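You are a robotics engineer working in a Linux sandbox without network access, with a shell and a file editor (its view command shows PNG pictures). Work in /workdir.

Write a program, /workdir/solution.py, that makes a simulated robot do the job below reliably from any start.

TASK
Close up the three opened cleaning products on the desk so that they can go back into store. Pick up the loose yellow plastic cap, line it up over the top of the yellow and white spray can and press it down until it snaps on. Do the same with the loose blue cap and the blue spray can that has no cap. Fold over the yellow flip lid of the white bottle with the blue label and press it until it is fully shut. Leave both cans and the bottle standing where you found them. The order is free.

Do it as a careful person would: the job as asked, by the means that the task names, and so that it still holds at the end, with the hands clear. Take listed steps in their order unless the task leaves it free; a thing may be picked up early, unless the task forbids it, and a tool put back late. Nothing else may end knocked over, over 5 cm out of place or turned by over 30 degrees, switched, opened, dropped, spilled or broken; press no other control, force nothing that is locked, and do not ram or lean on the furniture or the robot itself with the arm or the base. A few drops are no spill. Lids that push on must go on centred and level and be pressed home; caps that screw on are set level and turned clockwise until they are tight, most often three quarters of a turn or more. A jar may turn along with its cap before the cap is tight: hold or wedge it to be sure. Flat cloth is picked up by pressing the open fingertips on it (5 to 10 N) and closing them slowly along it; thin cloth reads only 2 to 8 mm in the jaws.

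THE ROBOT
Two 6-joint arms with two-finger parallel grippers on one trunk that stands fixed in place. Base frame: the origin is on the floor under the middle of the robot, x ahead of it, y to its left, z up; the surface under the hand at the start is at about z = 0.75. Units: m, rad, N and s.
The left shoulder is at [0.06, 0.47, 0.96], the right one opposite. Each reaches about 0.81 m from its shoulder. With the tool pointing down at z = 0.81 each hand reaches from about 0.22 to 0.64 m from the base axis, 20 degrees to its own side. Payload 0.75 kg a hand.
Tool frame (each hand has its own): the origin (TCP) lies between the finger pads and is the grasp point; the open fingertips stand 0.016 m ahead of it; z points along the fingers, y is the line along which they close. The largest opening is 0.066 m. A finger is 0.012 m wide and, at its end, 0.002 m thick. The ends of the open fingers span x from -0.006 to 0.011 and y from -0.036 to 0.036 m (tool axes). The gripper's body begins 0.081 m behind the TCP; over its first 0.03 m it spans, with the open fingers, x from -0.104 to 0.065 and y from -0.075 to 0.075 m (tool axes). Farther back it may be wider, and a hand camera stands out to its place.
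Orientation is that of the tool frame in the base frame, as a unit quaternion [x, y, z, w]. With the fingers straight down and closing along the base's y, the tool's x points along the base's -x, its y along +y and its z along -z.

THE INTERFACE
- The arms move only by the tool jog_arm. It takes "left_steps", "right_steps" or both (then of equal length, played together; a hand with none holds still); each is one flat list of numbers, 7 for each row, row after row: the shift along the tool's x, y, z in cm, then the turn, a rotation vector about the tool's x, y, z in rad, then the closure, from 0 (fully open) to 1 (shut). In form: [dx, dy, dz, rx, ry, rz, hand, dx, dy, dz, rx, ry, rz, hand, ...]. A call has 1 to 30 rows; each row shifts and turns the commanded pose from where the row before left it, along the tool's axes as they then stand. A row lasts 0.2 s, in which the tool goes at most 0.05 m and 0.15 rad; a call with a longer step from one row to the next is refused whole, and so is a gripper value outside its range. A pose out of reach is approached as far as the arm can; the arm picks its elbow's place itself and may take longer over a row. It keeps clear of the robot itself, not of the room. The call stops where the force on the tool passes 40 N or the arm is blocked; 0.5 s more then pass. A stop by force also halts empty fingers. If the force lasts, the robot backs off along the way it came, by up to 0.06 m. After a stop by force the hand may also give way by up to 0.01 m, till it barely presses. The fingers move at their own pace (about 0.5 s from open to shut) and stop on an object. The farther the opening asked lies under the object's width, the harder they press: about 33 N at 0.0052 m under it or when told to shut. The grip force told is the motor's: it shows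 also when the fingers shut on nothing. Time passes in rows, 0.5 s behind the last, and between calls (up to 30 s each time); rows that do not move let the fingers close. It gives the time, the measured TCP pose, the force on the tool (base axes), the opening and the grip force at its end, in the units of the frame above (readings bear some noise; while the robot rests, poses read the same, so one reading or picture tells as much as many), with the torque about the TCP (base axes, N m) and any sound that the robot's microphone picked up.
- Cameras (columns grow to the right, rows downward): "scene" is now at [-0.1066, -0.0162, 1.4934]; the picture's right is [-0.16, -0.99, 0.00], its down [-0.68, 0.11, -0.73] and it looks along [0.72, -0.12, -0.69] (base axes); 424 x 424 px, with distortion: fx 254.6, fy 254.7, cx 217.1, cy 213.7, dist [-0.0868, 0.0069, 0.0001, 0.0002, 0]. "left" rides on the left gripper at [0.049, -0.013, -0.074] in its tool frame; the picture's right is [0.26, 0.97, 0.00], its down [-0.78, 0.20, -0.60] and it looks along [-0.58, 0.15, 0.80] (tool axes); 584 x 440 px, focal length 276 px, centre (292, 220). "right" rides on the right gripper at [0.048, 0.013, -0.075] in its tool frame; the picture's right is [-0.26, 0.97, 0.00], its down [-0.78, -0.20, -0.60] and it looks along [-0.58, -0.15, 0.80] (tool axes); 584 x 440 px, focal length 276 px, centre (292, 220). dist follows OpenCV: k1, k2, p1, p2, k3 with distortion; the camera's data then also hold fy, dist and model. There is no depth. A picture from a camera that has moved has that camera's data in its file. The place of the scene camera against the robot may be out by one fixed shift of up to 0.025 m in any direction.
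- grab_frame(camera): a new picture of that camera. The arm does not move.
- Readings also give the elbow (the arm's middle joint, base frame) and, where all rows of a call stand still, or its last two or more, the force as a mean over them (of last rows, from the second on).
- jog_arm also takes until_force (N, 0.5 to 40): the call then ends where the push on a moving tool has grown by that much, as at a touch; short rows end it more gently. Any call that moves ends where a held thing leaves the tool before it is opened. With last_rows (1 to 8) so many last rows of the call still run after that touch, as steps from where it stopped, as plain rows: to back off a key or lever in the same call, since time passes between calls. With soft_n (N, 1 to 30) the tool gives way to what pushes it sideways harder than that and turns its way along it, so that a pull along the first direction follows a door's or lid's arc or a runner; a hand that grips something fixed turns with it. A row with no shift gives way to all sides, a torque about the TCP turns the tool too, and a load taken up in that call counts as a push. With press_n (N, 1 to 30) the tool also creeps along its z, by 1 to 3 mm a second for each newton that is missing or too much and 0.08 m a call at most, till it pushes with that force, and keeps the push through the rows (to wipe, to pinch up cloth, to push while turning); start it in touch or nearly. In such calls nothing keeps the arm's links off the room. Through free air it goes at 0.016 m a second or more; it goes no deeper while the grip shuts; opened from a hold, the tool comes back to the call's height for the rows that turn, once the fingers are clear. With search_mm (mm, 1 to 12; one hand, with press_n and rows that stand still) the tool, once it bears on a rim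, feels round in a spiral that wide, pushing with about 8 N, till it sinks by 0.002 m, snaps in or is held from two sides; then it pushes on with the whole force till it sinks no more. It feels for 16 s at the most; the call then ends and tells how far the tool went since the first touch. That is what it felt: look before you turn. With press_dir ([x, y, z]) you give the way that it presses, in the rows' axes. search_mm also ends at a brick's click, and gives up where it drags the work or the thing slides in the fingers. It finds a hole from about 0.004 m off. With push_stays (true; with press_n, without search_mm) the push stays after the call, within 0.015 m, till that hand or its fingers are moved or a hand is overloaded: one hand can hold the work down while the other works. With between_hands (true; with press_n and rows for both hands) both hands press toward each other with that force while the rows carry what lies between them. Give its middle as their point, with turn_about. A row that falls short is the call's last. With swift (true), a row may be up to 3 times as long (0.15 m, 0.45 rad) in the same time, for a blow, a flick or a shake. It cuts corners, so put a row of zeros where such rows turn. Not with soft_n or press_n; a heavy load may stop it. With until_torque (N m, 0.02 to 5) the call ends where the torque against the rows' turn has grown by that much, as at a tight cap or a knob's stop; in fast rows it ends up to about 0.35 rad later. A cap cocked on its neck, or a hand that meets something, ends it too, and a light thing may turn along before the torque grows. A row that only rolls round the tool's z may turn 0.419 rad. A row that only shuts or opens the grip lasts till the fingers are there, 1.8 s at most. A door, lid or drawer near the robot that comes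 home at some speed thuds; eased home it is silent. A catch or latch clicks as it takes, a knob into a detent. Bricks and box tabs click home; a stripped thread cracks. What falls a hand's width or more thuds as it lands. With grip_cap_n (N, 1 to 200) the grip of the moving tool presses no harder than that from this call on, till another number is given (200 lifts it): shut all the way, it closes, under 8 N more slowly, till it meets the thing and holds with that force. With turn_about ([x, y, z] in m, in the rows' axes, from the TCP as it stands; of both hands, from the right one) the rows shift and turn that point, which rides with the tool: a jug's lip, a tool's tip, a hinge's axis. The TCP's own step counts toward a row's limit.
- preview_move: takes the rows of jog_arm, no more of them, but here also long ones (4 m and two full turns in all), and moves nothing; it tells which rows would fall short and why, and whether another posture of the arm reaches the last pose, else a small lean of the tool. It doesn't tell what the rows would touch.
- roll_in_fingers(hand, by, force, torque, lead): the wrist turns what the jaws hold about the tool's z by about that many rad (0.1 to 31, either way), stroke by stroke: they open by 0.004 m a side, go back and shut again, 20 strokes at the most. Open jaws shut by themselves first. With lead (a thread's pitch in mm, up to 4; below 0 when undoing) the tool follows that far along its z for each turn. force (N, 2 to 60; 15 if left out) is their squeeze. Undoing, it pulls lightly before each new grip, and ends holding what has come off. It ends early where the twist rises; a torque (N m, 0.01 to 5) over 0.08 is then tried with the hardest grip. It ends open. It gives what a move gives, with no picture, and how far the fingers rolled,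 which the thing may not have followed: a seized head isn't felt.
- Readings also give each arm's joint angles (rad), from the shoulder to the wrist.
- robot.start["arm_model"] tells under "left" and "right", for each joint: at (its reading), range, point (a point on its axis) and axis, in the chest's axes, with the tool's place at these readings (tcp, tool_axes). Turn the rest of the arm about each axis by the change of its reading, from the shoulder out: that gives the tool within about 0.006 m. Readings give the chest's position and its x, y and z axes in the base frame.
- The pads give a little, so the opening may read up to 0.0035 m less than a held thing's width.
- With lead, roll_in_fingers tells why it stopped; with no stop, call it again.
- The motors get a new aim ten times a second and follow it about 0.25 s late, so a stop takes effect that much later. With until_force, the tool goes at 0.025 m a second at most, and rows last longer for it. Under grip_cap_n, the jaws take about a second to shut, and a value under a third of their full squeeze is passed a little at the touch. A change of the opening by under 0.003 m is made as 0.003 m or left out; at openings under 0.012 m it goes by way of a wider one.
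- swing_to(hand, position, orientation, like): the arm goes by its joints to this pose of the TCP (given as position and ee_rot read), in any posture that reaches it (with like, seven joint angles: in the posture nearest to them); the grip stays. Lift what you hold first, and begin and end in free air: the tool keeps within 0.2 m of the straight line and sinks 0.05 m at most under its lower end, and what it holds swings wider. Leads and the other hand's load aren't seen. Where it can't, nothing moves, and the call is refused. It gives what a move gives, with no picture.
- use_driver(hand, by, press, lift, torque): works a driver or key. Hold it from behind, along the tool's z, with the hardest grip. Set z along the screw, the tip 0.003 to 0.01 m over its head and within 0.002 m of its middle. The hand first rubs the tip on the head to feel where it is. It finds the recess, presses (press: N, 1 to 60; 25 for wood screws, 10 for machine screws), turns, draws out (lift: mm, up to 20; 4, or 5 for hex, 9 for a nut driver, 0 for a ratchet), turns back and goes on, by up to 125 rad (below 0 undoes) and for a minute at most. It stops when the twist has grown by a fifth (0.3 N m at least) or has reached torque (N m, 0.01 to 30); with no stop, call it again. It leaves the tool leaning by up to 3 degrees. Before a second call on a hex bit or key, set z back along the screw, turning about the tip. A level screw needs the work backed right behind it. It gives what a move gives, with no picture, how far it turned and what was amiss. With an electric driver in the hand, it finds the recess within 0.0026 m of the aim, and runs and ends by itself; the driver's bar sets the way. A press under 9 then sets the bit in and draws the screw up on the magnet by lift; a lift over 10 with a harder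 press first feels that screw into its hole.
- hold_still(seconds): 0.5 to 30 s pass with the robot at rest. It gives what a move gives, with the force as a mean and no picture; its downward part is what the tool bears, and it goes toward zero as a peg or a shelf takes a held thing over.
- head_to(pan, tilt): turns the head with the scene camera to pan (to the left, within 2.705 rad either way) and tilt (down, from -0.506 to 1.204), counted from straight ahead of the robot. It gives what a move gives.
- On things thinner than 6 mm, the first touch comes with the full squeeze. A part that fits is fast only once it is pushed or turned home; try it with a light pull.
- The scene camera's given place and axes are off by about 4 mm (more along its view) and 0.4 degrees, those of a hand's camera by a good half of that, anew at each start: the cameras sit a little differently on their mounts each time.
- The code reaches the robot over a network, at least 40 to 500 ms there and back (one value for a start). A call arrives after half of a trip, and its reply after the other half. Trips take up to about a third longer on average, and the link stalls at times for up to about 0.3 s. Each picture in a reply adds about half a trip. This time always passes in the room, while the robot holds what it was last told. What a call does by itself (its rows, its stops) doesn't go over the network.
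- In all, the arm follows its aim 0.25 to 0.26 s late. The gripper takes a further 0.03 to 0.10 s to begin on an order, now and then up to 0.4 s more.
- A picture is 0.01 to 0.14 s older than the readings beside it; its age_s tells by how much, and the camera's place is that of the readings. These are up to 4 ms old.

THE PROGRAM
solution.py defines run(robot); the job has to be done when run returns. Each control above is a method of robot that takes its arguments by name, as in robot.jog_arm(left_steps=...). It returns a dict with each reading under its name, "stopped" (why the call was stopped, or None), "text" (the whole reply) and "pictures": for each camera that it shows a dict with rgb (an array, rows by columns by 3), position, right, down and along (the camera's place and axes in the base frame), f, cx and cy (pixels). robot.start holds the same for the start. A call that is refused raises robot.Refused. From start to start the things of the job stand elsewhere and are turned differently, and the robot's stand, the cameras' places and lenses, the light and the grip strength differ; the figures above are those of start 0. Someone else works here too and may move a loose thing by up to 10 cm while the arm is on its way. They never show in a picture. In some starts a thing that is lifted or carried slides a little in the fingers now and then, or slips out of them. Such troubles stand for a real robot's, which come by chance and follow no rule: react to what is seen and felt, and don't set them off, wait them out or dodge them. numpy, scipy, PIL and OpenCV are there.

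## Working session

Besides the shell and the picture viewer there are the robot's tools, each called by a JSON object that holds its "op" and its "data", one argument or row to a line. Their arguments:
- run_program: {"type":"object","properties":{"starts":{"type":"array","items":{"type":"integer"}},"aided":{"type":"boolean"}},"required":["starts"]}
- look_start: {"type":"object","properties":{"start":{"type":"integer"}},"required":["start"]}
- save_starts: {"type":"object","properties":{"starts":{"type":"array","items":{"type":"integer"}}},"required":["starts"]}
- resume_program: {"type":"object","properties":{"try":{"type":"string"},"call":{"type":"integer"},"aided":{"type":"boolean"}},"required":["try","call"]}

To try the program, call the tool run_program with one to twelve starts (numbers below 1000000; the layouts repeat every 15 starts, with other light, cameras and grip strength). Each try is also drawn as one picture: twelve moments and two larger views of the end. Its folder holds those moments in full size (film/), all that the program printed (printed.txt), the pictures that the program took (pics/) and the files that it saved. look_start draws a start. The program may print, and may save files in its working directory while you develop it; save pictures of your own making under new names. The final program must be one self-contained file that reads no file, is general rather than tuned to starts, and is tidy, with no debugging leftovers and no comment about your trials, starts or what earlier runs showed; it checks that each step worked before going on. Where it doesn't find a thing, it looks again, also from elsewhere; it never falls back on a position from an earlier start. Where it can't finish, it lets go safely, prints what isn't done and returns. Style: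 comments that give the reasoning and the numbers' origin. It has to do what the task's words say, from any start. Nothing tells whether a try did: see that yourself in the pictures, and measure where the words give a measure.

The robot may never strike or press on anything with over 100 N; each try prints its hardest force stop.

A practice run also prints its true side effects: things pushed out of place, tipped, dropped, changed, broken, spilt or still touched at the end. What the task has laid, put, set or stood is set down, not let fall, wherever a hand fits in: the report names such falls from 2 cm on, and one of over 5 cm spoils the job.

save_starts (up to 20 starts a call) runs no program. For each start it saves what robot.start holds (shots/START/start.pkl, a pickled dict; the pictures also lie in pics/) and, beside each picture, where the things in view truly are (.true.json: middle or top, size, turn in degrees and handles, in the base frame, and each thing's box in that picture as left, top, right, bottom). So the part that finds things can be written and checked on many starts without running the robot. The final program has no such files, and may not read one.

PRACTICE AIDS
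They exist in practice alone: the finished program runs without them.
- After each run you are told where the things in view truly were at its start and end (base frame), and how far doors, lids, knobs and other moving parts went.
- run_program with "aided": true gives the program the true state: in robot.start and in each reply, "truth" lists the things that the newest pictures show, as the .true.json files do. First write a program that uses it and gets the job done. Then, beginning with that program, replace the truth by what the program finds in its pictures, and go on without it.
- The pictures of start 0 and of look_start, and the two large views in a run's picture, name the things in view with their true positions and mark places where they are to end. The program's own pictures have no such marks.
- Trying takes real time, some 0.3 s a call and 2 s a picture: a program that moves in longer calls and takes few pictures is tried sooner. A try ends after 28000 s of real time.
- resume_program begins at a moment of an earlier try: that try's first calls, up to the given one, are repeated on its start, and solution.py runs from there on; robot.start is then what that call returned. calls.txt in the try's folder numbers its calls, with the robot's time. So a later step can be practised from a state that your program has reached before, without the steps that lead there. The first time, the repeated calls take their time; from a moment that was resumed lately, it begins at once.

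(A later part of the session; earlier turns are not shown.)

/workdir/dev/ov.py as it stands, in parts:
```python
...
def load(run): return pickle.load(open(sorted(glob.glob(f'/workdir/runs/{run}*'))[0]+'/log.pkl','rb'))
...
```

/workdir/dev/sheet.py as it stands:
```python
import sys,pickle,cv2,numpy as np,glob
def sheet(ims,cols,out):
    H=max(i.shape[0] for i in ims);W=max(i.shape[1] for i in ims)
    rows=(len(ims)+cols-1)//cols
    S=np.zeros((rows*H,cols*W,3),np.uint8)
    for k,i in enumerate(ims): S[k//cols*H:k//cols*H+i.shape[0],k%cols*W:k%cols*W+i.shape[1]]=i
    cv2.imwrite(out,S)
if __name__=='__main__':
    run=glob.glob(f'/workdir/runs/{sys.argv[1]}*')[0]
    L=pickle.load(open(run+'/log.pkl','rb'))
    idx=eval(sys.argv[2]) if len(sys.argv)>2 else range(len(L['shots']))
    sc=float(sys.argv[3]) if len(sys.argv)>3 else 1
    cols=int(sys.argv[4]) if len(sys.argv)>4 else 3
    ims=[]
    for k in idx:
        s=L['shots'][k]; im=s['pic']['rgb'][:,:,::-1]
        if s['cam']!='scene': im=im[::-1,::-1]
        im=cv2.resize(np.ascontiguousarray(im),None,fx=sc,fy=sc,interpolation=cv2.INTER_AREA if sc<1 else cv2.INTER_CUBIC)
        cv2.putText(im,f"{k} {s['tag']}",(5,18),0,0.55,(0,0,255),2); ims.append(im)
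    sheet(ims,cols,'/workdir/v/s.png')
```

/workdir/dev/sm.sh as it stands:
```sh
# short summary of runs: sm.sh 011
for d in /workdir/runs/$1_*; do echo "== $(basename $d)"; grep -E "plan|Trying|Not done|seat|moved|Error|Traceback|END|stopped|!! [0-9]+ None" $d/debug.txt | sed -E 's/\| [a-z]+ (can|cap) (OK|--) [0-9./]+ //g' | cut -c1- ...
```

{"op": "run_program", "data": {
  "starts": [12,10],
  "aided": true
}}

```text
start 12: the program ran to its end; ended at 202 s after 117 calls; force stops 0; side effects: none; picture: runs/015_start12/film.png
truly, at the start (base frame, m): furniture polish can middle [0.247, -0.13, 0.847], turned -29.0 degrees; air freshener can middle [0.351, -0.433, 0.847], turned 49.0 degrees; cream cleaner flip lid middle [0.37, 0.13, 0.974], turned to 110.0 degrees (shut 0.0, open 150.0); cream cleaner middle [0.34, 0.13, 0.853], turned -90.0 degrees; lid middle [0.22, -0.01, 0.776], turned -90.0 degrees; lid middle [0.22, -0.23, 0.776], turned -90.0 degrees
truly, at the end (base frame, m): furniture polish can middle [0.247, -0.13, 0.847], turned -29.0 degrees; air freshener can middle [0.352, -0.432, 0.847], turned 49.0 degrees; cream cleaner flip lid middle [0.34, 0.13, 0.96], turned to -0.0 degrees (shut 0.0, open 150.0); lid middle [0.352, -0.432, 0.94], turned 165.0 degrees; squeegee middle [0.24, 0.67, 0.762], turned -90.0 degrees; paper ball middle [0.43, 0.611, 0.766], turned -90.0 degrees; spray head middle [0.666, -0.596, 0.884], turned -71.0 degrees; lid middle [0.247, -0.13, 0.94], turned -30.0 degrees; spray trigger middle [0.676, -0.625, 0.96], turned to -0.0 degrees (shut 0.0, open 19.0); spray nozzle middle [0.683, -0.647, 0.995], turned to 0.0 degrees (shut 0.0, open 90.0)
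truly, parts that move: cream cleaner flip lid turns from 0 (shut) to 150 (open) degrees: 110 at the start, -0 to 110 on the way, -0 at the end; spray trigger turns from 0 (shut) to 19 (open) degrees: -0 at the start, -0 to -0 on the way, -0 at the end; spray nozzle turns from 0 (shut) to 90 (open) degrees: 0 at the start, 0 to 0 on the way, 0 at the end

start 10: the program ran to its end; ended at 180 s after 114 calls; force stops 0; side effects: none; picture: runs/015_start10/film.png
truly, at the start (base frame, m): furniture polish can middle [0.343, 0.029, 0.847], turned -95.0 degrees; air freshener can middle [0.409, -0.302, 0.847], turned 13.0 degrees; cream cleaner flip lid middle [0.421, 0.18, 0.974], turned to 110.0 degrees (shut 0.0, open 150.0); cream cleaner middle [0.39, 0.18, 0.853], turned -90.0 degrees; lid middle [0.27, 0.04, 0.776], turned -90.0 degrees; lid middle [0.27, -0.18, 0.776], turned -90.0 degrees
truly, at the end (base frame, m): furniture polish can middle [0.343, 0.029, 0.847], turned -95.0 degrees; air freshener can middle [0.409, -0.302, 0.847], turned 13.0 degrees; cream cleaner flip lid middle [0.39, 0.18, 0.96], turned to -0.0 degrees (shut 0.0, open 150.0); lid middle [0.409, -0.302, 0.94], turned 152.0 degrees; squeegee middle [0.29, 0.72, 0.762], turned -90.0 degrees; paper ball middle [0.48, 0.661, 0.766], turned -90.0 degrees
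truly, parts that move: cream cleaner flip lid turns from 0 (shut) to 150 (open) degrees: 110 at the start, -0 to 110 on the way, -0 at the end; spray trigger turns from 0 (shut) to 19 (open) degrees: -0 at the start, -0 to -0 on the way, -0 at the end; spray nozzle turns from 0 (shut) to 90 (open) degrees: 0 at the start, 0 to 0 on the way, 0 at the end
```

```bash
cd /workdir; cp dev/wrapper_solution.py solution.py; cat solution.py
```

```text
import sys; sys.path.insert(0,'/workdir/dev')
from wrap import run
```

{"op": "run_program", "data": {
  "starts": [23,24,25,26,27,28,29,30,31,32,33,34],
  "aided": true
}}

```text
start 23: the program ran to its end; ended at 211 s after 131 calls; force stops 0; side effects: none; picture: runs/016_start23/film.png
truly, at the start (base frame, m): furniture polish can middle [0.367, -0.203, 0.847], turned -3.0 degrees; air freshener can middle [0.553, -0.455, 0.847], turned -114.0 degrees; cream cleaner flip lid middle [0.42, 0.08, 0.974], turned to 110.0 degrees (shut 0.0, open 150.0); lid middle [0.27, -0.28, 0.776], turned -90.0 degrees; paper ball middle [0.48, 0.561, 0.766], turned -90.0 degrees; squeegee middle [0.29, 0.62, 0.762], turned -90.0 degrees; paper cup middle [0.55, 0.68, 0.806], turned -90.0 degrees; lid middle [0.27, -0.06, 0.776], turned -90.0 degrees
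truly, at the end (base frame, m): furniture polish can middle [0.367, -0.201, 0.847], turned -3.0 degrees; air freshener can middle [0.553, -0.455, 0.847], turned -114.0 degrees; cream cleaner flip lid middle [0.39, 0.08, 0.96], turned to -0.0 degrees (shut 0.0, open 150.0); lid middle [0.553, -0.455, 0.94], turned 105.0 degrees; lid middle [0.367, -0.201, 0.94], turned 179.0 degrees; squeegee middle [0.29, 0.62, 0.762], turned -90.0 degrees; paper ball middle [0.48, 0.561, 0.766], turned -90.0 degrees
truly, parts that move: cream cleaner flip lid turns from 0 (shut) to 150 (open) degrees: 110 at the start, -0 to 110 on the way, -0 at the end; spray trigger turns from 0 (shut) to 19 (open) degrees: -0 at the start, -0 to -0 on the way, -0 at the end
END t 211.3 calls 131 pics 24 cpu 30

start 24: the program ran to its end; ended at 189 s after 121 calls; force stops 0; side effects: none; picture: runs/016_start24/film.png
truly, at the start (base frame, m): furniture polish can middle [0.454, 0.091, 0.847], turned 142.0 degrees; air freshener can middle [0.33, -0.17, 0.847], turned -170.0 degrees; cream cleaner flip lid middle [0.37, 0.13, 0.974], turned to 110.0 degrees (shut 0.0, open 150.0); cream cleaner middle [0.34, 0.13, 0.853], turned -90.0 degrees; lid middle [0.22, -0.01, 0.776], turned -90.0 degrees; lid middle [0.22, -0.23, 0.776], turned -90.0 degrees
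truly, at the end (base frame, m): furniture polish can middle [0.454, 0.091, 0.847], turned 142.0 degrees; air freshener can middle [0.331, -0.169, 0.847], turned -169.0 degrees; cream cleaner flip lid middle [0.34, 0.13, 0.96], turned to -0.0 degrees (shut 0.0, open 150.0); lid middle [0.331, -0.169, 0.94], turned 135.0 degrees; squeegee middle [0.24, 0.67, 0.762], turned -90.0 degrees; paper ball middle [0.43, 0.611, 0.766], turned -90.0 degrees; spray nozzle middle [0.683, -0.441, 0.995], turned to 0.0 degrees (shut 0.0, open 90.0); spray head middle [0.666, -0.39, 0.884], turned -71.0 degrees; spray trigger middle [0.676, -0.419, 0.96], turned to -0.0 degrees (shut 0.0, open 19.0)
truly, parts that move: cream cleaner flip lid turns from 0 (shut) to 150 (open) degrees: 110 at the start, -0 to 110 on the way, -0 at the end; spray trigger turns from 0 (shut) to 19 (open) degrees: -0 at the start, -0 to -0 on the way, -0 at the end; spray nozzle turns from 0 (shut) to 90 (open) degrees: 0 at the start, 0 to 0 on the way, 0 at the end
END t 189.3 calls 121 pics 24 cpu 30

start 25: the program ran to its end; ended at 181 s after 121 calls; force stops 0; side effects: none; picture: runs/016_start25/film.png
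truly, at the start (base frame, m): furniture polish can middle [0.343, 0.029, 0.847], turned -95.0 degrees; air freshener can middle [0.409, -0.302, 0.847], turned 13.0 degrees; cream cleaner flip lid middle [0.421, 0.18, 0.974], turned to 110.0 degrees (shut 0.0, open 150.0); cream cleaner middle [0.39, 0.18, 0.853], turned -90.0 degrees; lid middle [0.27, -0.18, 0.776], turned -90.0 degrees; lid middle [0.27, 0.04, 0.776], turned -90.0 degrees
truly, at the end (base frame, m): furniture polish can middle [0.343, 0.029, 0.847], turned -95.0 degrees; air freshener can middle [0.41, -0.302, 0.847], turned 13.0 degrees; cream cleaner flip lid middle [0.39, 0.18, 0.96], turned to -0.0 degrees (shut 0.0, open 150.0); lid middle [0.41, -0.302, 0.94], turned 133.0 degrees; squeegee middle [0.29, 0.72, 0.762], turned -90.0 degrees; paper ball middle [0.48, 0.661, 0.766], turned -90.0 degrees
truly, parts that move: cream cleaner flip lid turns from 0 (shut) to 150 (open) degrees: 110 at the start, -0 to 110 on the way, -0 at the end; spray trigger turns from 0 (shut) to 19 (open) degrees: -0 at the start, -0 to -0 on the way, -0 at the end
END t 180.8 calls 121 pics 24 cpu 25

start 26: the program ran to its end; ended at 188 s after 120 calls; force stops 0; side effects: none; picture: runs/016_start26/film.png
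truly, at the start (base frame, m): furniture polish can middle [0.532, -0.099, 0.847], turned -49.0 degrees; air freshener can middle [0.49, -0.219, 0.847], turned -32.0 degrees; cream cleaner flip lid middle [0.42, 0.08, 0.974], turned to 110.0 degrees (shut 0.0, open 150.0); cream cleaner middle [0.39, 0.08, 0.853], turned -90.0 degrees; lid middle [0.27, -0.06, 0.776], turned -90.0 degrees; lid middle [0.27, -0.28, 0.776], turned -90.0 degrees
truly, at the end (base frame, m): furniture polish can middle [0.533, -0.099, 0.847], turned -48.0 degrees; air freshener can middle [0.491, -0.219, 0.847], turned -32.0 degrees; cream cleaner flip lid middle [0.39, 0.08, 0.96], turned to -0.0 degrees (shut 0.0, open 150.0); squeegee middle [0.29, 0.62, 0.762], turned -90.0 degrees; lid middle [0.491, -0.219, 0.94], turned 135.0 degrees; paper ball middle [0.48, 0.561, 0.766], turned -90.0 degrees
truly, parts that move: cream cleaner flip lid turns from 0 (shut) to 150 (open) degrees: 110 at the start, -0 to 110 on the way, -0 at the end; spray trigger turns from 0 (shut) to 19 (open) degrees: -0 at the start, -0 to -0 on the way, -0 at the end; spray nozzle turns from 0 (shut) to 90 (open) degrees: 0 at the start, 0 to 0 on the way, 0 at the end
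END t 188.1 calls 120 pics 24 cpu 32

start 27: the program ran to its end; ended at 191 s after 123 calls; force stops 0; side effects: none; picture: runs/016_start27/film.png
truly, at the start (base frame, m): furniture polish can middle [0.247, -0.13, 0.847], turned -29.0 degrees; air freshener can middle [0.351, -0.433, 0.847], turned 49.0 degrees; cream cleaner flip lid middle [0.371, 0.13, 0.974], turned to 110.0 degrees (shut 0.0, open 150.0); cream cleaner middle [0.34, 0.13, 0.853], turned -90.0 degrees; lid middle [0.22, -0.01, 0.776], turned -90.0 degrees; lid middle [0.22, -0.23, 0.776], turned -90.0 degrees; spray head middle [0.665, -0.596, 0.884], turned -71.0 degrees
truly, at the end (base frame, m): furniture polish can middle [0.247, -0.129, 0.847], turned -30.0 degrees; air freshener can middle [0.352, -0.432, 0.847], turned 49.0 degrees; cream cleaner flip lid middle [0.34, 0.13, 0.96], turned to -0.0 degrees (shut 0.0, open 150.0); lid middle [0.352, -0.432, 0.94], turned 166.0 degrees; squeegee middle [0.24, 0.67, 0.762], turned -90.0 degrees; paper ball middle [0.43, 0.611, 0.766], turned -90.0 degrees; spray head middle [0.665, -0.596, 0.884], turned -71.0 degrees; lid middle [0.247, -0.129, 0.94], turned 149.0 degrees; spray trigger middle [0.676, -0.625, 0.96], turned to -0.0 degrees (shut 0.0, open 19.0); spray nozzle middle [0.683, -0.647, 0.995], turned to 0.0 degrees (shut 0.0, open 90.0)
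truly, parts that move: cream cleaner flip lid turns from 0 (shut) to 150 (open) degrees: 110 at the start, -0 to 110 on the way, -0 at the end; spray nozzle turns from 0 (shut) to 90 (open) degrees: 0 at the start, 0 to 0 on the way, 0 at the end; spray trigger turns from 0 (shut) to 19 (open) degrees: -0 at the start, -0 to -0 on the way, -0 at the end
END t 191.1 calls 123 pics 24 cpu 31

start 28: the program ran to its end; ended at 190 s after 126 calls; force stops 0; side effects: none; picture: runs/016_start28/film.png
truly, at the start (base frame, m): furniture polish can middle [0.512, -0.05, 0.847], turned -48.0 degrees; air freshener can middle [0.443, -0.307, 0.847], turned 6.0 degrees; cream cleaner flip lid middle [0.47, 0.08, 0.974], turned to 110.0 degrees (shut 0.0, open 150.0); cream cleaner middle [0.44, 0.08, 0.853], turned -90.0 degrees; lid middle [0.32, -0.06, 0.776], turned -90.0 degrees; lid middle [0.32, -0.28, 0.776], turned -90.0 degrees
truly, at the end (base frame, m): furniture polish can middle [0.512, -0.05, 0.847], turned -47.0 degrees; air freshener can middle [0.445, -0.308, 0.847], turned 6.0 degrees; cream cleaner flip lid middle [0.44, 0.08, 0.96], turned to -0.0 degrees (shut 0.0, open 150.0); lid middle [0.445, -0.308, 0.94], turned 19.0 degrees; squeegee middle [0.34, 0.62, 0.762], turned -90.0 degrees
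truly, parts that move: cream cleaner flip lid turns from 0 (shut) to 150 (open) degrees: 110 at the start, -0 to 110 on the way, -0 at the end; spray trigger turns from 0 (shut) to 19 (open) degrees: -0 at the start, -0 to -0 on the way, -0 at the end; spray nozzle turns from 0 (shut) to 90 (open) degrees: 0 at the start, 0 to 0 on the way, 0 at the end
END t 190.0 calls 126 pics 24 cpu 27

start 29: the program ran to its end; ended at 203 s after 115 calls; force stops 0; side effects: none; picture: runs/016_start29/film.png
truly, at the start (base frame, m): furniture polish can middle [0.37, -0.177, 0.847], turned -32.0 degrees; air freshener can middle [0.303, -0.332, 0.847], turned -161.0 degrees; cream cleaner flip lid middle [0.371, 0.13, 0.974], turned to 110.0 degrees (shut 0.0, open 150.0); paper ball middle [0.43, 0.611, 0.766], turned -90.0 degrees; lid middle [0.22, -0.23, 0.776], turned -90.0 degrees; spray head middle [0.665, -0.595, 0.884], turned -71.0 degrees; paper cup middle [0.5, 0.73, 0.806], turned -90.0 degrees; squeegee middle [0.24, 0.67, 0.762], turned -90.0 degrees; cream cleaner middle [0.34, 0.13, 0.853], turned -90.0 degrees
truly, at the end (base frame, m): furniture polish can middle [0.37, -0.177, 0.847], turned -33.0 degrees; air freshener can middle [0.303, -0.332, 0.847], turned -161.0 degrees; cream cleaner flip lid middle [0.34, 0.13, 0.96], turned to -0.0 degrees (shut 0.0, open 150.0); lid middle [0.303, -0.332, 0.94], turned 110.0 degrees; lid middle [0.37, -0.177, 0.94], turned 125.0 degrees; squeegee middle [0.24, 0.67, 0.762], turned -90.0 degrees; spray head middle [0.665, -0.595, 0.884], turned -71.0 degrees; paper ball middle [0.43, 0.611, 0.766], turned -90.0 degrees; spray trigger middle [0.676, -0.624, 0.96], turned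 to -0.0 degrees (shut 0.0, open 19.0); spray nozzle middle [0.683, -0.646, 0.995], turned to 0.0 degrees (shut 0.0, open 90.0)
truly, parts that move: cream cleaner flip lid turns from 0 (shut) to 150 (open) degrees: 110 at the start, -0 to 110 on the way, -0 at the end; spray trigger turns from 0 (shut) to 19 (open) degrees: -0 at the start, -0 to -0 on the way, -0 at the end; spray nozzle turns from 0 (shut) to 90 (open) degrees: 0 at the start, 0 to 0 on the way, 0 at the end
END t 202.7 calls 115 pics 24 cpu 30

start 30: the program ran to its end; ended at 228 s after 120 calls; force stops 0; side effects: none; picture: runs/016_start30/film.png
truly, at the start (base frame, m): furniture polish can middle [0.49, -0.238, 0.847], turned 135.0 degrees; air freshener can middle [0.395, -0.373, 0.847], turned 170.0 degrees; cream cleaner flip lid middle [0.42, 0.08, 0.974], turned to 110.0 degrees (shut 0.0, open 150.0); lid middle [0.27, -0.28, 0.776], turned -90.0 degrees; paper ball middle [0.48, 0.561, 0.766], turned -90.0 degrees; squeegee middle [0.29, 0.62, 0.762], turned -90.0 degrees; lid middle [0.27, -0.06, 0.776], turned -90.0 degrees; paper cup middle [0.55, 0.68, 0.806], turned -90.0 degrees; cream cleaner middle [0.39, 0.08, 0.853], turned -90.0 degrees
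truly, at the end (base frame, m): furniture polish can middle [0.49, -0.238, 0.847], turned 135.0 degrees; air freshener can middle [0.396, -0.374, 0.847], turned 169.0 degrees; cream cleaner flip lid middle [0.39, 0.08, 0.96], turned to -0.0 degrees (shut 0.0, open 150.0); lid middle [0.396, -0.374, 0.94], turned 139.0 degrees; squeegee middle [0.29, 0.62, 0.762], turned -90.0 degrees; lid middle [0.49, -0.238, 0.94], turned 165.0 degrees; paper ball middle [0.48, 0.561, 0.766], turned -90.0 degrees
truly, parts that move: cream cleaner flip lid turns from 0 (shut) to 150 (open) degrees: 110 at the start, -0 to 110 on the way, -0 at the end; spray trigger turns from 0 (shut) to 19 (open) degrees: -0 at the start, -0 to -0 on the way, -0 at the end; spray nozzle turns from 0 (shut) to 90 (open) degrees: 0 at the start, 0 to 0 on the way, 0 at the end
END t 227.4 calls 120 pics 24 cpu 26

start 31: the program ran to its end; ended at 217 s after 126 calls; force stops 0; side effects: none; picture: runs/016_start31/film.png
truly, at the start (base frame, m): furniture polish can middle [0.487, -0.068, 0.847], turned -141.0 degrees; air freshener can middle [0.341, -0.255, 0.847], turned -99.0 degrees; cream cleaner flip lid middle [0.37, 0.13, 0.974], turned to 110.0 degrees (shut 0.0, open 150.0); cream cleaner middle [0.34, 0.13, 0.853], turned -90.0 degrees; lid middle [0.22, -0.23, 0.776], turned -90.0 degrees; lid middle [0.22, -0.01, 0.776], turned -90.0 degrees
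truly, at the end (base frame, m): furniture polish can middle [0.489, -0.067, 0.847], turned -141.0 degrees; air freshener can middle [0.343, -0.255, 0.847], turned -98.0 degrees; cream cleaner flip lid middle [0.34, 0.13, 0.96], turned to -0.0 degrees (shut 0.0, open 150.0); lid middle [0.343, -0.255, 0.94], turned 126.0 degrees; squeegee middle [0.24, 0.67, 0.762], turned -90.0 degrees; paper ball middle [0.43, 0.611, 0.766], turned -90.0 degrees; paper cup middle [0.5, 0.73, 0.806], turned -90.0 degrees
truly, parts that move: cream cleaner flip lid turns from 0 (shut) to 150 (open) degrees: 110 at the start, -0 to 110 on the way, -0 at the end; spray trigger turns from 0 (shut) to 19 (open) degrees: -0 at the start, -0 to -0 on the way, -0 at the end
Trying again: the bottle is not where the plan had it
END t 216.4 calls 126 pics 25 cpu 31

start 32: the program ran to its end; ended at 194 s after 130 calls; force stops 0; side effects: none; picture: runs/016_start32/film.png
truly, at the start (base frame, m): furniture polish can middle [0.383, -0.079, 0.847], turned 62.0 degrees; air freshener can middle [0.525, -0.219, 0.847], turned 84.0 degrees; cream cleaner flip lid middle [0.42, 0.13, 0.974], turned to 110.0 degrees (shut 0.0, open 150.0); cream cleaner middle [0.39, 0.13, 0.853], turned -90.0 degrees; lid middle [0.27, -0.23, 0.776], turned -90.0 degrees; lid middle [0.27, -0.01, 0.776], turned -90.0 degrees
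truly, at the end (base frame, m): furniture polish can middle [0.383, -0.079, 0.847], turned 62.0 degrees; air freshener can middle [0.527, -0.219, 0.847], turned 84.0 degrees; cream cleaner flip lid middle [0.39, 0.13, 0.96], turned to -0.0 degrees (shut 0.0, open 150.0); squeegee middle [0.29, 0.67, 0.762], turned -90.0 degrees; paper ball middle [0.48, 0.611, 0.766], turned -90.0 degrees; lid middle [0.527, -0.219, 0.94], turned 153.0 degrees
truly, parts that move: cream cleaner flip lid turns from 0 (shut) to 150 (open) degrees: 110 at the start, -0 to 110 on the way, -0 at the end; spray nozzle turns from 0 (shut) to 90 (open) degrees: 0 at the start, 0 to 0 on the way, 0 at the end
END t 193.9 calls 130 pics 24 cpu 28

start 33: the program ran to its end; ended at 202 s after 111 calls; force stops 0; side effects: none; picture: runs/016_start33/film.png
truly, at the start (base frame, m): furniture polish can middle [0.53, -0.075, 0.847], turned 58.0 degrees; air freshener can middle [0.493, -0.24, 0.847], turned -102.0 degrees; cream cleaner flip lid middle [0.421, 0.13, 0.974], turned to 110.0 degrees (shut 0.0, open 150.0); cream cleaner middle [0.39, 0.13, 0.853], turned -90.0 degrees; lid middle [0.27, -0.23, 0.776], turned -90.0 degrees; lid middle [0.27, -0.01, 0.776], turned -90.0 degrees
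truly, at the end (base frame, m): furniture polish can middle [0.53, -0.075, 0.847], turned 58.0 degrees; air freshener can middle [0.493, -0.24, 0.847], turned -102.0 degrees; cream cleaner flip lid middle [0.39, 0.13, 0.96], turned to -0.0 degrees (shut 0.0, open 150.0); squeegee middle [0.29, 0.67, 0.762], turned -90.0 degrees; lid middle [0.493, -0.24, 0.94], turned 134.0 degrees; paper ball middle [0.48, 0.611, 0.766], turned -90.0 degrees
truly, parts that move: cream cleaner flip lid turns from 0 (shut) to 150 (open) degrees: 110 at the start, -0 to 110 on the way, -0 at the end
END t 202.1 calls 111 pics 24 cpu 31

start 34: the program ran to its end; ended at 206 s after 133 calls; force stops 0; side effects: none; picture: runs/016_start34/film.png
truly, at the start (base frame, m): furniture polish can middle [0.454, 0.141, 0.847], turned -109.0 degrees; air freshener can middle [0.503, -0.067, 0.847], turned -113.0 degrees; cream cleaner flip lid middle [0.42, 0.23, 0.974], turned to 110.0 degrees (shut 0.0, open 150.0); cream cleaner middle [0.39, 0.23, 0.853], turned -90.0 degrees; lid middle [0.27, -0.13, 0.776], turned -90.0 degrees; lid middle [0.27, 0.09, 0.776], turned -90.0 degrees
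truly, at the end (base frame, m): furniture polish can middle [0.454, 0.141, 0.847], turned -109.0 degrees; air freshener can middle [0.503, -0.067, 0.847], turned -114.0 degrees; cream cleaner flip lid middle [0.39, 0.23, 0.96], turned to -0.0 degrees (shut 0.0, open 150.0); cream cleaner middle [0.39, 0.23, 0.853], turned -90.0 degrees
truly, parts that move: cream cleaner flip lid turns from 0 (shut) to 150 (open) degrees: 110 at the start, -0 to 110 on the way, -0 at the end; spray trigger turns from 0 (shut) to 19 (open) degrees: -0 at the start, -0 to -0 on the way, -0 at the end; spray nozzle turns from 0 (shut) to 90 (open) degrees: 0 at the start, 0 to 0 on the way, 0 at the end
END t 205.5 calls 133 pics 26 cpu 30
```

```bash
cd /workdir/dev; python su.py 016; grep -n -B8 -A8 "Trying" ../runs/016_start31/debug.txt | cut -c1-220
```

```text
23 25,-90L(0.72) 15,135,45R(0.21) 35,120,-45R(2.48) | click,snap,snap | Fz 17 | low 0.84 blue can p20 | seats a-1 -0.2/0.2 -1.2/0.3 | moved [] fails [] tries 0  
24 15,-91,2L(0.17) 20,-180,-45L(3.82) 10,-180,45R(7.41) | click,snap,snap | Fz 14 | low 0.83 blue can p21 | seats a-1 -0.2/0.1 -0.2/0.2 | moved [] fails [] tries 0  
25 15,-92,3L(0.21) 20,45,-60L(16.51) 15,165,30R(0.27) | click,snap,snap | Fz 16 | low 0.84 bottle p4 | seats a-1 0.5/0.4 -0.5/0.2 | moved [] fails [] tries 0  
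26 25,-92,2L(0.72) 30,135,30R(1.15) 15,165,30R(0.32) | click,snap,snap | Fz 16 | low 0.84 blue can p20 | seats a-2 -0.7/0.4 -0.5/0.2 | moved [] fails [] tries 0  
27 15,-90,5L(0.17) 5,-180,60R(4.79) 35,150,45R(7.84) | click,snap,snap | Fz 18 | low 0.87 blue can p22 | seats a-1 -0.1/0.5 -1.4/0.1 | moved [] fails [] tries 0  
28 30,-89,8L(1.14) 35,120,30R(1.96) 15,-75,30R(0.56) | click,snap,snap | Fz 15 | low 0.83 blue cap p21 | seats a-1 -1.0/0.3 -1.2/0.3 | moved ['p21 blue cap'] fails [(21, 'blue cap'), (22, 'blue can')] tries 0  
29 15,-90,9L(0.18) 15,-180,45R(1.17) 10,-180,30R(4.02) | click,snap,snap | Fz 18 | low 0.69 blue can p21 | seats a-1 -1.2/0.3 -1.7/0.3 | moved [] fails [] tries 0  
30 25,-90,7L(0.79) 15,135,30R(0.2) 15,150,15R(0.42) | click,snap,snap | Fz 13 | low 0.63 blue cap p20 | seats a-1 -0.8/0.1 -0.3/0.2 | moved ['p20 blue cap'] fails [] tries 0  
31 15,-89,6L(0.17) 15,-90,1L(0.15) 25,-180,45R(5.26) 10,-180,30R(7.04) | click,snap,snap | Fz 14 | low 0.85 blue can p23 | seats a-1 -1.1/0.2 0.6/0.5 | moved ['p13 yellow cap', 'p14 yellow cap'] fails [(13, 'yellow cap'), (14, 'yellow cap')] tries 1  
32 20,-91,7L(0.47) 10,105,45R(0.99) 15,150,30R(0.27) | click,snap,snap | Fz 20 | low 0.78 yellow cap p11 | seats a-1 -0.6/0.1 -0.3/0.4 | moved [] fails [] tries 0  
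33 15,-91,3L(0.19) 30,135,45R(1.25) 15,165,30R(0.27) | click,snap,snap | Fz 15 | low 0.82 bottle p4 | seats a-1 -1.4/0.4 -1.2/0.1 | moved [] fails [] tries 0  
34 15,-94L(0.24) 15,-135,-45L(0.22) 30,135,45R(1.13) | click,snap,snap | Fz 13 | low 0.87 bottle p4 | seats a-2 0.2/0.4 -0.7/0.1 | moved [] fails [(14, 'yellow can')] tries 0  
1-[5 p0 t11] survey yellow can OK 1.00/0.43/0.70/1.00 | yellow can OK 1.00/0.92/0.92/1.00 | yellow can OK 1.00/0.92/0.92/1.00 | yellow can -- 1.00/0.27/0.40/1.00 | yellow can -- 1.00/0.35/0.43/1.00 | yellow can OK 1.00/0
2-        yellow can[532.5 -94.  752.5] blue can[ 383.  -287.1  752.5] bottle[384.2 111.3 752.5] yellow cap[258.2 -32.8 752.5] blue cap[ 257.4 -260.1  752.5] [0.  2.1]
3-        true polish[487. -68. 847.] freshener[ 341. -255.  847.] flip[370. 130. 974.]a110.0
4-[5 p0 t11] plan 0.17 left [ 15.  -89.6]
5-[7 p1 t25] gauged left [ 0.6  0.2 -0.6 -0.2 -1.  -3.9]
6-[7 p1 t25] look left bottle OK 0.86/1.00/1.00/1.00 | yellow can OK 1.00/1.00/0.96/1.00 | blue can OK 1.00/0.97/0.95/1.00 | yellow cap OK 0.75/0.92/0.92/1.00 | blue cap OK 1.00/0.98/0.98/1.00
7-        tcp [ 384.9  192.1 1069.3] dq [-0.5  0.8 -0.2  0.3  2.7 -3.1] bottle[335.4 129.7 743.4] tilt 0.0
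8:Trying again: the bottle is not where the plan had it
9-[8 p1 t28] plan 0.15 left [ 15.  -90.1]
10-[10 p2 t29] look left bottle OK 0.92/0.98/0.98/1.00 | yellow can OK 1.00/0.99/0.96/1.00 | blue can OK 1.00/0.95/0.95/1.00 | yellow cap OK 0.70/1.00/1.00/0.99 | blue cap OK 1.00/0.96/0.96/1.00
11-        tcp [ 343.4  210.  1060.6] dq [ 0.1  0.6 -0.2  0.2  2.7 -2.4] bottle[332.  126.7 745.5] tilt 0.0
12-[12 p3 t31] look left bottle OK 0.90/1.00/1.00/1.00 | yellow can OK 0.88/0.98/0.93/1.00 | blue can OK 1.00/0.97/0.98/1.00 | yellow cap OK 1.00/0.99/0.99/1.00 | blue cap OK 0.45/1.00/1.00/1.00
13-        tcp [ 352.8  129.7 1054. ] dq [-0.1  0.4 -0.2  0.3  2.9 -2.7] bottle[331.6 128.9 747. ] tilt 0.0
14-[14 p4 t33] look left bottle OK 0.90/1.00/1.00/1.00 | yellow can OK 0.92/1.00/0.89/1.00 | blue can OK 1.00/1.00/0.99/1.00 | yellow cap OK 1.00/1.00/1.00/1.00 | blue cap OK 0.49/1.00/1.00/1.00
15-        tcp [ 352.7  131.8 1050.9] dq [-0.2  0.4 -0.2  0.3  2.9 -2.8] bottle[331.4 129.  747.3] tilt 0.0
16-[16 p4 t37] lid [ 34.1  -0.2  13.7 -31.9   0.   14. ] 110.0 polish[487. -68. 847.] freshener[ 341. -255.  847.] flip[370. 130. 974.]a110.0 cream[340. 130. 853.] cap[220. -10. 776.] cap[ 220. -230.  776.]
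```

```bash
cd /workdir/dev; for s in 28 31; do echo == $s; grep -v "^\[[0-9]* p[0-9]* t[0-9]*\] press" ../runs/016_start$s/debug.txt | sed -E 's/\| [a-z]* ?(can|cap|bottle) OK [0-9./]+ //g' | cut -c1-200 | awk -v s=$s '(s==28 && NR>62) || (s==31 && NR>40 && NR<62)'; done
```

```text
== 28
[123 p23 t184] look right blue can OK 0.53/0.93/0.93/1.00 | yellow can -- 0.12/1.00/1.00/1.00
        tcp [ 290.  -409.4 1035.1] dq [-2.8  0.3 -0.4  6.5  1.3 -2.4] blue can[ 442.6 -306.6  746.6] tilt 0.0 blue cap[ 443.1 -306.4  909.4] tilt 0.3
[123 p23 t184] seat True True [  0.6   0.2 162.8] [-0.1  0.3  0.  -0. ] polish[512. -50. 847.] freshener[ 445. -308.  847.] flip[440.  80. 960.]a-0.0 cap[ 445. -308.  940.] cap[512. -50. 940.]
END t 190.0 calls 126 pics 24 cpu 27
== 31
        tcp [478.  -70.4 992.7] dq [ 2.3  0.4 -0.4 -3.3 -1.6  5.8] yellow cap[479.4 -69.1 951.2] tilt 0.9 yellow can[487.2 -60.2 749.6] tilt 0.0
[64 p14 t117] look right yellow cap -- 0.94/0.23/0.23/1.00 | yellow cap moved OK 
        tcp [487.9 -60.3 970.3] dq [ 2.3  0.4 -0.4 -3.3 -1.6  5.8] yellow cap[487.8 -59.8 918.5] tilt 0.8 yellow can[487.1 -60.2 749.7] tilt 0.0
   !! 78 snap None
[83 p15 t139] look right yellow can OK 0.43/1.00/0.92/1.00 | bottle -- 0.06/1.00/1.00/1.00
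        tcp [ 365.9 -201.2 1043.5] dq [ 2.3  0.4 -0.3 -3.2 -1.5  5.8] yellow can[486.7 -60.4 749.9] tilt 0.0 yellow cap[486.5 -60.5 912.8] tilt 0.2
[83 p15 t139] seat True True [ -0.2  -0.1 162.9] [ 0.  -0.2 -0.  -0. ] polish[489. -67. 847.] freshener[ 341. -255.  847.] flip[340. 130. 960.]a-0.0 cap[489. -67. 940.] cap[ 220. -230.  776.] cream[34
[84 p15 t142] plan 7.04 right [  10. -180.   30.]
[86 p16 t146] look right blue can OK 1.00/0.97/0.93/1.00 | blue cap OK 0.43/0.83/0.83/1.00
        tcp [ 223.1 -339.7 1073.5] dq [ 2.3  0.6 -0.6 -3.2 -1.3  5.9] blue can[ 343.3 -250.4  749.5] tilt 0.0
[89 p17 t154] look right blue cap OK 0.52/1.00/1.00/0.98 | yellow can -- 0.09/0.00/0.83/1.00 | bottle -- 0.22/0.72/0.72/1.00 | yellow cap OK 0.42/0.88/0.88/1.00
        tcp [ 444.7 -207.4 1064. ] dq [ 2.1  0.6 -0.8 -3.4 -1.1  5.8] blue cap[ 222.  -226.3  749.8] tilt 0.0
[92 p18 t161] look right blue cap OK 1.00/1.00/1.00/0.95
        tcp [ 221.3 -221.   826.8] dq [ 2.2  0.7 -0.7 -3.3 -1.2  5.8] blue cap[ 222.8 -226.3  749.7] tilt 0.0
[96 p19 t166] look right blue cap OK 1.00/1.00/1.00/1.00
        tcp [ 222.2 -223.8  782.1] dq [ 2.3  0.7 -0.6 -3.2 -1.2  5.7] blue cap[ 223.1 -226.3  749.6] tilt 0.0
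[98 p19 t170] grasp [0.3 0.7 0.3] [-0.  -0.1 -0.2] polish[489. -67. 847.] freshener[ 341. -255.  847.] flip[340. 130. 960.]a-0.0 cap[ 220. -230.  776.] cap[489. -67. 940.] cream[340. 130. 853.]
[101 p20 t173] look right blue cap OK 0.96/0.98/0.98/1.00
        tcp [ 223.8 -222.9  822.1] dq [ 2.3  0.7 -0.6 -3.2 -1.2  5.7] blue cap[ 223.  -223.6  789.6] tilt 0.5
[105 p21 t185] look right blue cap OK 1.00/0.98/0.98/1.00 | yellow cap -- 0.24/1.00/1.00/1.00
        tcp [ 380.1 -425.8 1068.9] dq [ 2.4  0.6 -0.7 -3.4 -1.4  5.8] blue cap[ 380.6 -424.3 1036. ] tilt 1.3 blue can[ 345.2 -249.5  749.6] tilt 0.0
```

```bash
cd /workdir/dev; cat ov.py; python ov.py 016_start28 "[19,20,21,22]" 1 2
```

```text
import sys,pickle,glob,cv2,numpy as np
from sheet import sheet
def load(run): return pickle.load(open(sorted(glob.glob(f'/workdir/runs/{run}*'))[0]+'/log.pkl','rb'))
def draw(s,k,sc=1,marks=True):
    im=cv2.resize(np.ascontiguousarray(s['pic']['rgb'][:,:,::-1]),None,fx=sc,fy=sc,interpolation=cv2.INTER_CUBIC if sc>=1 else cv2.INTER_AREA)
    for name,ok,r in s.get('reports',[]) if marks else []:
        if r is None: continue
        for p,b,sh in zip((r['px']+.5)*sc-.5,r['borne'],r['shown']):
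            if sh>.05: cv2.circle(im,(int(round(p[0])),int(round(p[1]))),1,((0,255,0) if ok else (255,255,0)) if b>0.3*sh else (0,0,255) if ok else (255,0,255),-1)
    if s['cam']!='scene': im=np.ascontiguousarray(im[::-1,::-1])
    cv2.putText(im,str(k),(5,20),0,.7,(0,200,255),2); return im
if __name__=='__main__':
    L=load(sys.argv[1]); sc=float(sys.argv[3]) if len(sys.argv)>3 else 1
    sheet([draw(L['shots'][k],k,sc,len(sys.argv)<6) for k in eval(sys.argv[2])],int(sys.argv[4]) if len(sys.argv)>4 else 3,'/workdir/v/s.png')
```

View /workdir/v/s.png

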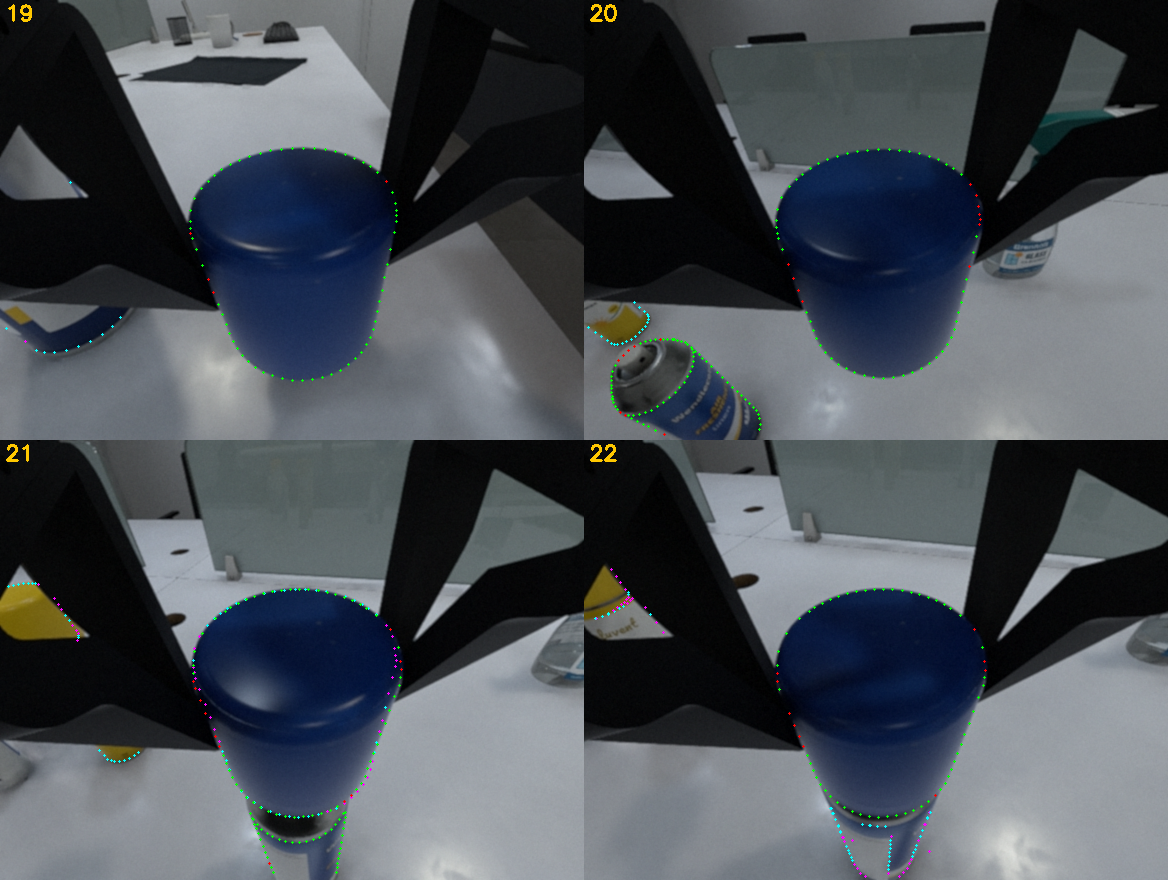

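```bash
cd /workdir/dev; grep -A1 -E "p2[0-2] t[0-9]+\] look" ../runs/016_start28/debug.txt | cut -c1-330; grep -A1 -E "p1[2-4] t[0-9]+\] look" ../runs/016_start31/debug.txt | cut -c1-330;  grep -A1 -E "p14 t[0-9]+\] look" ../runs/016_start34/debug.txt | cut -c1-330; grep press ../runs/016_start31/debug.txt | sed -n 8,25p | cut -c1-150
```

```text
[99 p20 t158] look right blue cap OK 1.00/0.85/0.85/1.00 | blue can OK 0.80/1.00/0.89/1.00 | yellow can -- 0.21/1.00/1.00/1.00
        tcp [ 463.7 -492.3 1063.6] dq [-2.8  0.3 -0.3  6.5  1.3 -2.3] blue cap[ 463.7 -491.8 1032.6] tilt 1.1 blue can[ 442.5 -306.6  746.7] tilt 0.0
[102 p21 t162] look right blue cap -- 1.00/0.61/0.61/0.96 | blue cap OK 0.98/0.83/0.83/0.95 | blue can OK 0.46/1.00/0.98/1.00 | yellow can -- 0.10/1.00/1.00/1.00 | yellow cap -- 0.31/0.58/0.58/1.00 | blue cap moved OK 
        tcp [ 435.3 -312.5  989.9] dq [-2.8  0.3 -0.4  6.5  1.2 -2.4] blue cap[ 436.5 -311.4  958.4] tilt 5.2 blue can[ 442.4 -306.7  746.7] tilt 0.0
[108 p22 t168] look right blue cap OK 0.98/0.85/0.85/0.97 | blue can -- 0.35/0.36/0.56/1.00 | blue can -- 0.43/0.00/0.65/1.00 | blue can -- 0.17/1.00/0.87/1.00 | yellow can -- 0.13/0.63/0.50/1.00 | yellow cap -- 0.24/0.31/0.31/1.00
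        tcp [ 443.4 -306.7  956.8] dq [-2.8  0.3 -0.4  6.5  1.2 -2.4] blue cap[ 442.1 -307.6  925.3] tilt 0.3 blue can[ 442.4 -306.7  746.7] tilt 0.0
[52 p12 t102] look right yellow cap OK 1.00/1.00/1.00/1.00 | yellow can OK 0.83/1.00/0.87/1.00
        tcp [ 529.8 -280.6 1060.4] dq [ 2.1  0.5 -0.3 -3.2 -1.4  5.8] yellow cap[ 529.7 -279.6 1026.1] tilt 1.5 yellow can[488.  -59.8 749.3] tilt 0.0
[55 p13 t107] look right yellow cap -- 0.98/0.57/0.57/1.00 | yellow cap OK 1.00/1.00/1.00/1.00 | yellow can OK 0.44/1.00/0.96/1.00 | yellow cap moved OK 
        tcp [478.  -70.4 992.7] dq [ 2.3  0.4 -0.4 -3.3 -1.6  5.8] yellow cap[479.4 -69.1 951.2] tilt 0.9 yellow can[487.2 -60.2 749.6] tilt 0.0
[64 p14 t117] look right yellow cap -- 0.94/0.23/0.23/1.00 | yellow cap OK 1.00/1.00/1.00/1.00 | yellow can OK 0.35/1.00/0.95/1.00 | yellow cap moved OK 
        tcp [487.9 -60.3 970.3] dq [ 2.3  0.4 -0.4 -3.3 -1.6  5.8] yellow cap[487.8 -59.8 918.5] tilt 0.8 yellow can[487.1 -60.2 749.7] tilt 0.0
[72 p14 t116] look left yellow can -- 0.07/0.00/1.00/1.00 | yellow can -- 0.28/0.00/0.35/1.00 | yellow can -- 0.64/0.27/0.27/1.00 | yellow cap OK 0.80/1.00/1.00/1.00 | blue can OK 0.73/1.00/0.96/1.00 | bottle OK 0.52/0.97/0.97/1.00 | blue cap OK 0.79/1.00/1.00/1.00
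        tcp [ 336.7  282.2 1037.9] dq [ 0.9  0.6 -0.8 -2.5  0.1 -0.6] yellow can[456.5 142.5 750.2] tilt 0.0 yellow cap[456.5 142.6 914.1] tilt 0.0
[72 p14 t127] press [-0.5  0.2  2.9] beyond 5.0 [4.2, 3.5, 6.2]  [-0.0] [0, 0, 0, 0, 0, 0, 0, 0]
[73 p14 t128] press [0.4 0.1 1.4] beyond 6.6 [3.2, 4.8, 6.2]  [-0.0] [0, 0, 0, 0, 0, 0, 0, 0]
[74 p14 t128] press [ 0.1 -0.1  1.2] beyond 9.3 [-13.3, -10.7, 0.9]  [-0.0] [0, 0, 0, 0, 0, 0, 0, 0]
[75 p14 t130] press [ 0.3 -0.1  1.3] beyond 12.4 [-0.7, -1.0, 8.4]  [-0.0] [0, 0, 0, 0, 0, 0, 0, 0]
[76 p14 t130] press [1.  0.3 1.2] beyond 15.2 [0.7, 1.7, 12.7]  [-0.0] [0, 0, 0, 0, 0, 0, 0, 0]
[77 p14 t131] press [1.1 0.2 1. ] beyond 18.0 [2.7, 3.6, 13.8]  [-0.0] [0, 0, 0, 0, 0, 0, 0, 0]
[78 p14 t132] press [0.4 0.1 0.1] beyond 20.0 [4.8, 2.3, 14.1]  [-0.0] [0, 0, 0, 0, 0, 0, 0, 0]
[112 p23 t195] press [-0.7  0.7 11.7] beyond -0.3 [2.0, 2.2, 6.5]  [-0.0] [0, 0, 0, 0, 0, 0, 0, 0]
[113 p23 t196] press [-0.6 -0.   8.2] beyond -0.8 [0.9, 3.2, 6.5]  [-0.0] [0, 0, 0, 0, 0, 0, 0, 0]
[114 p23 t197] press [0.4 0.1 5.5] beyond -0.5 [2.3, 2.4, 7.3]  [-0.0] [0, 0, 0, 0, 0, 0, 0, 0]
[115 p23 t198] press [ 0.8 -0.3  2.4] beyond -0.5 [1.6, 2.3, 6.6]  [-0.0] [0, 0, 1, 0, 0, 0, 0, 0]
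[116 p23 t199] press [0.7 0.4 0.8] beyond 0.8 [1.1, -0.7, 9.5]  [-0.0] [0, 0, 0, 0, 0, 0, 0, 0]
```

```bash
cd /workdir/dev; cat > mv.py <<'E'
import sys,glob,pickle,numpy as np
for d in sorted(sum([glob.glob(f'/workdir/runs/{a}_*') for a in sys.argv[1:]],[]),key=lambda d:int(d.split('start')[-1])):
    L=pickle.load(open(d+'/log.pkl','rb')); P={}; caps=[]
    for r in [L['start']]+[c[2] for c in L['calls']]:
        for t in r.get('truth') or []:
            c=np.array(t['centre'])
            if t['name']=='lid':
                if c[2]<0.78 and not any(np.linalg.norm(c-o)<0.006 for o in caps): caps.append(c)
            elif 'flip' not in t['name']: P.setdefault(t['name'],[]).append(c)
    print(d.split('/')[-1],[(n,round(float(np.ptp(np.array(v),axis=0).max()),3)) for n,v in P.items() if np.ptp(np.array(v),axis=0).max()>0.005],len(caps),end='; ')
E
python mv.py 011 013 014 016; python - <<'E'
import pickle
L=pickle.load(open('/workdir/runs/016_start31/log.pkl','rb'))
for t in L['start']['truth']: print(t)
E
```

```text
011_start1 [('cream cleaner', 0.096)] 2; 013_start1 [] 2; 011_start2 [('cream cleaner', 0.083)] 2; 011_start3 [('cream cleaner', 0.086)] 2; 013_start3 [] 2; 011_start4 [('cream cleaner', 0.108)] 2; 013_start4 [] 2; 011_start5 [] 2; 013_start5 [] 2; 011_start6 [('cream cleaner', 0.084)] 3; 013_start6 [] 2; 011_start7 [('cream cleaner', 0.034)] 2; 011_start8 [('cream cleaner', 0.103)] 2; 013_start8 [] 2; 011_start9 [('cream cleaner', 0.095)] 2; 013_start9 [] 2; 011_start10 [('cream cleaner', 0.085)] 2; 013_start10 [] 2; 011_start11 [('cream cleaner', 0.085)] 2; 014_start11 [] 2; 011_start12 [('cream cleaner', 0.095)] 2; 014_start12 [] 3; 014_start13 [] 2; 014_start14 [] 2; 014_start15 [] 3; 014_start16 [] 2; 014_start17 [] 2; 014_start18 [] 2; 014_start19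 [] 2; 014_start20 [] 2; 014_start21 [] 2; 014_start22 [] 2; 016_start23 [] 2; 016_start24 [] 2; 016_start25 [] 2; 016_start26 [] 2; 016_start27 [] 2; 016_start28 [] 2; 016_start29 [] 2; 016_start30 [] 2; 016_start31 [] 2; 016_start32 [] 2; 016_start33 [] 2; 016_start34 [] 2; {'name': 'furniture polish can', 'centre': [0.487, -0.068, 0.847], 'size': [0.057, 0.057, 0.195], 'yaw': -141.0, 'tilt': 0, 'foot_top_z': [0.75, 0.945]}
{'name': 'air freshener can', 'centre': [0.341, -0.255, 0.847], 'size': [0.057, 0.057, 0.195], 'yaw': -99.0, 'tilt': 0, 'foot_top_z': [0.75, 0.945]}
{'name': 'cream cleaner flip lid', 'centre': [0.37, 0.13, 0.974], 'handles': [[0.375, 0.13, 0.996]], 'moves': 'turns', 'axis': [0.0, 1.0, 0.0], 'pivot': [0.36, 0.13, 0.957], 'now': 110.0, 'shut_open': [0.0, 150.0]}
{'name': 'cream cleaner', 'centre': [0.34, 0.13, 0.853], 'size': [0.08, 0.046, 0.205], 'yaw': -90.0, 'tilt': 0, 'foot_top_z': [0.75, 0.955]}
{'name': 'lid', 'centre': [0.22, -0.23, 0.776], 'size': [0.057, 0.057, 0.052], 'yaw': -90.0, 'tilt': 0, 'foot_top_z': [0.75, 0.802]}
{'name': 'lid', 'centre': [0.22, -0.01, 0.776], 'size': [0.057, 0.057, 0.052], 'yaw': -90.0, 'tilt': 0, 'foot_top_z': [0.75, 0.802]}
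```

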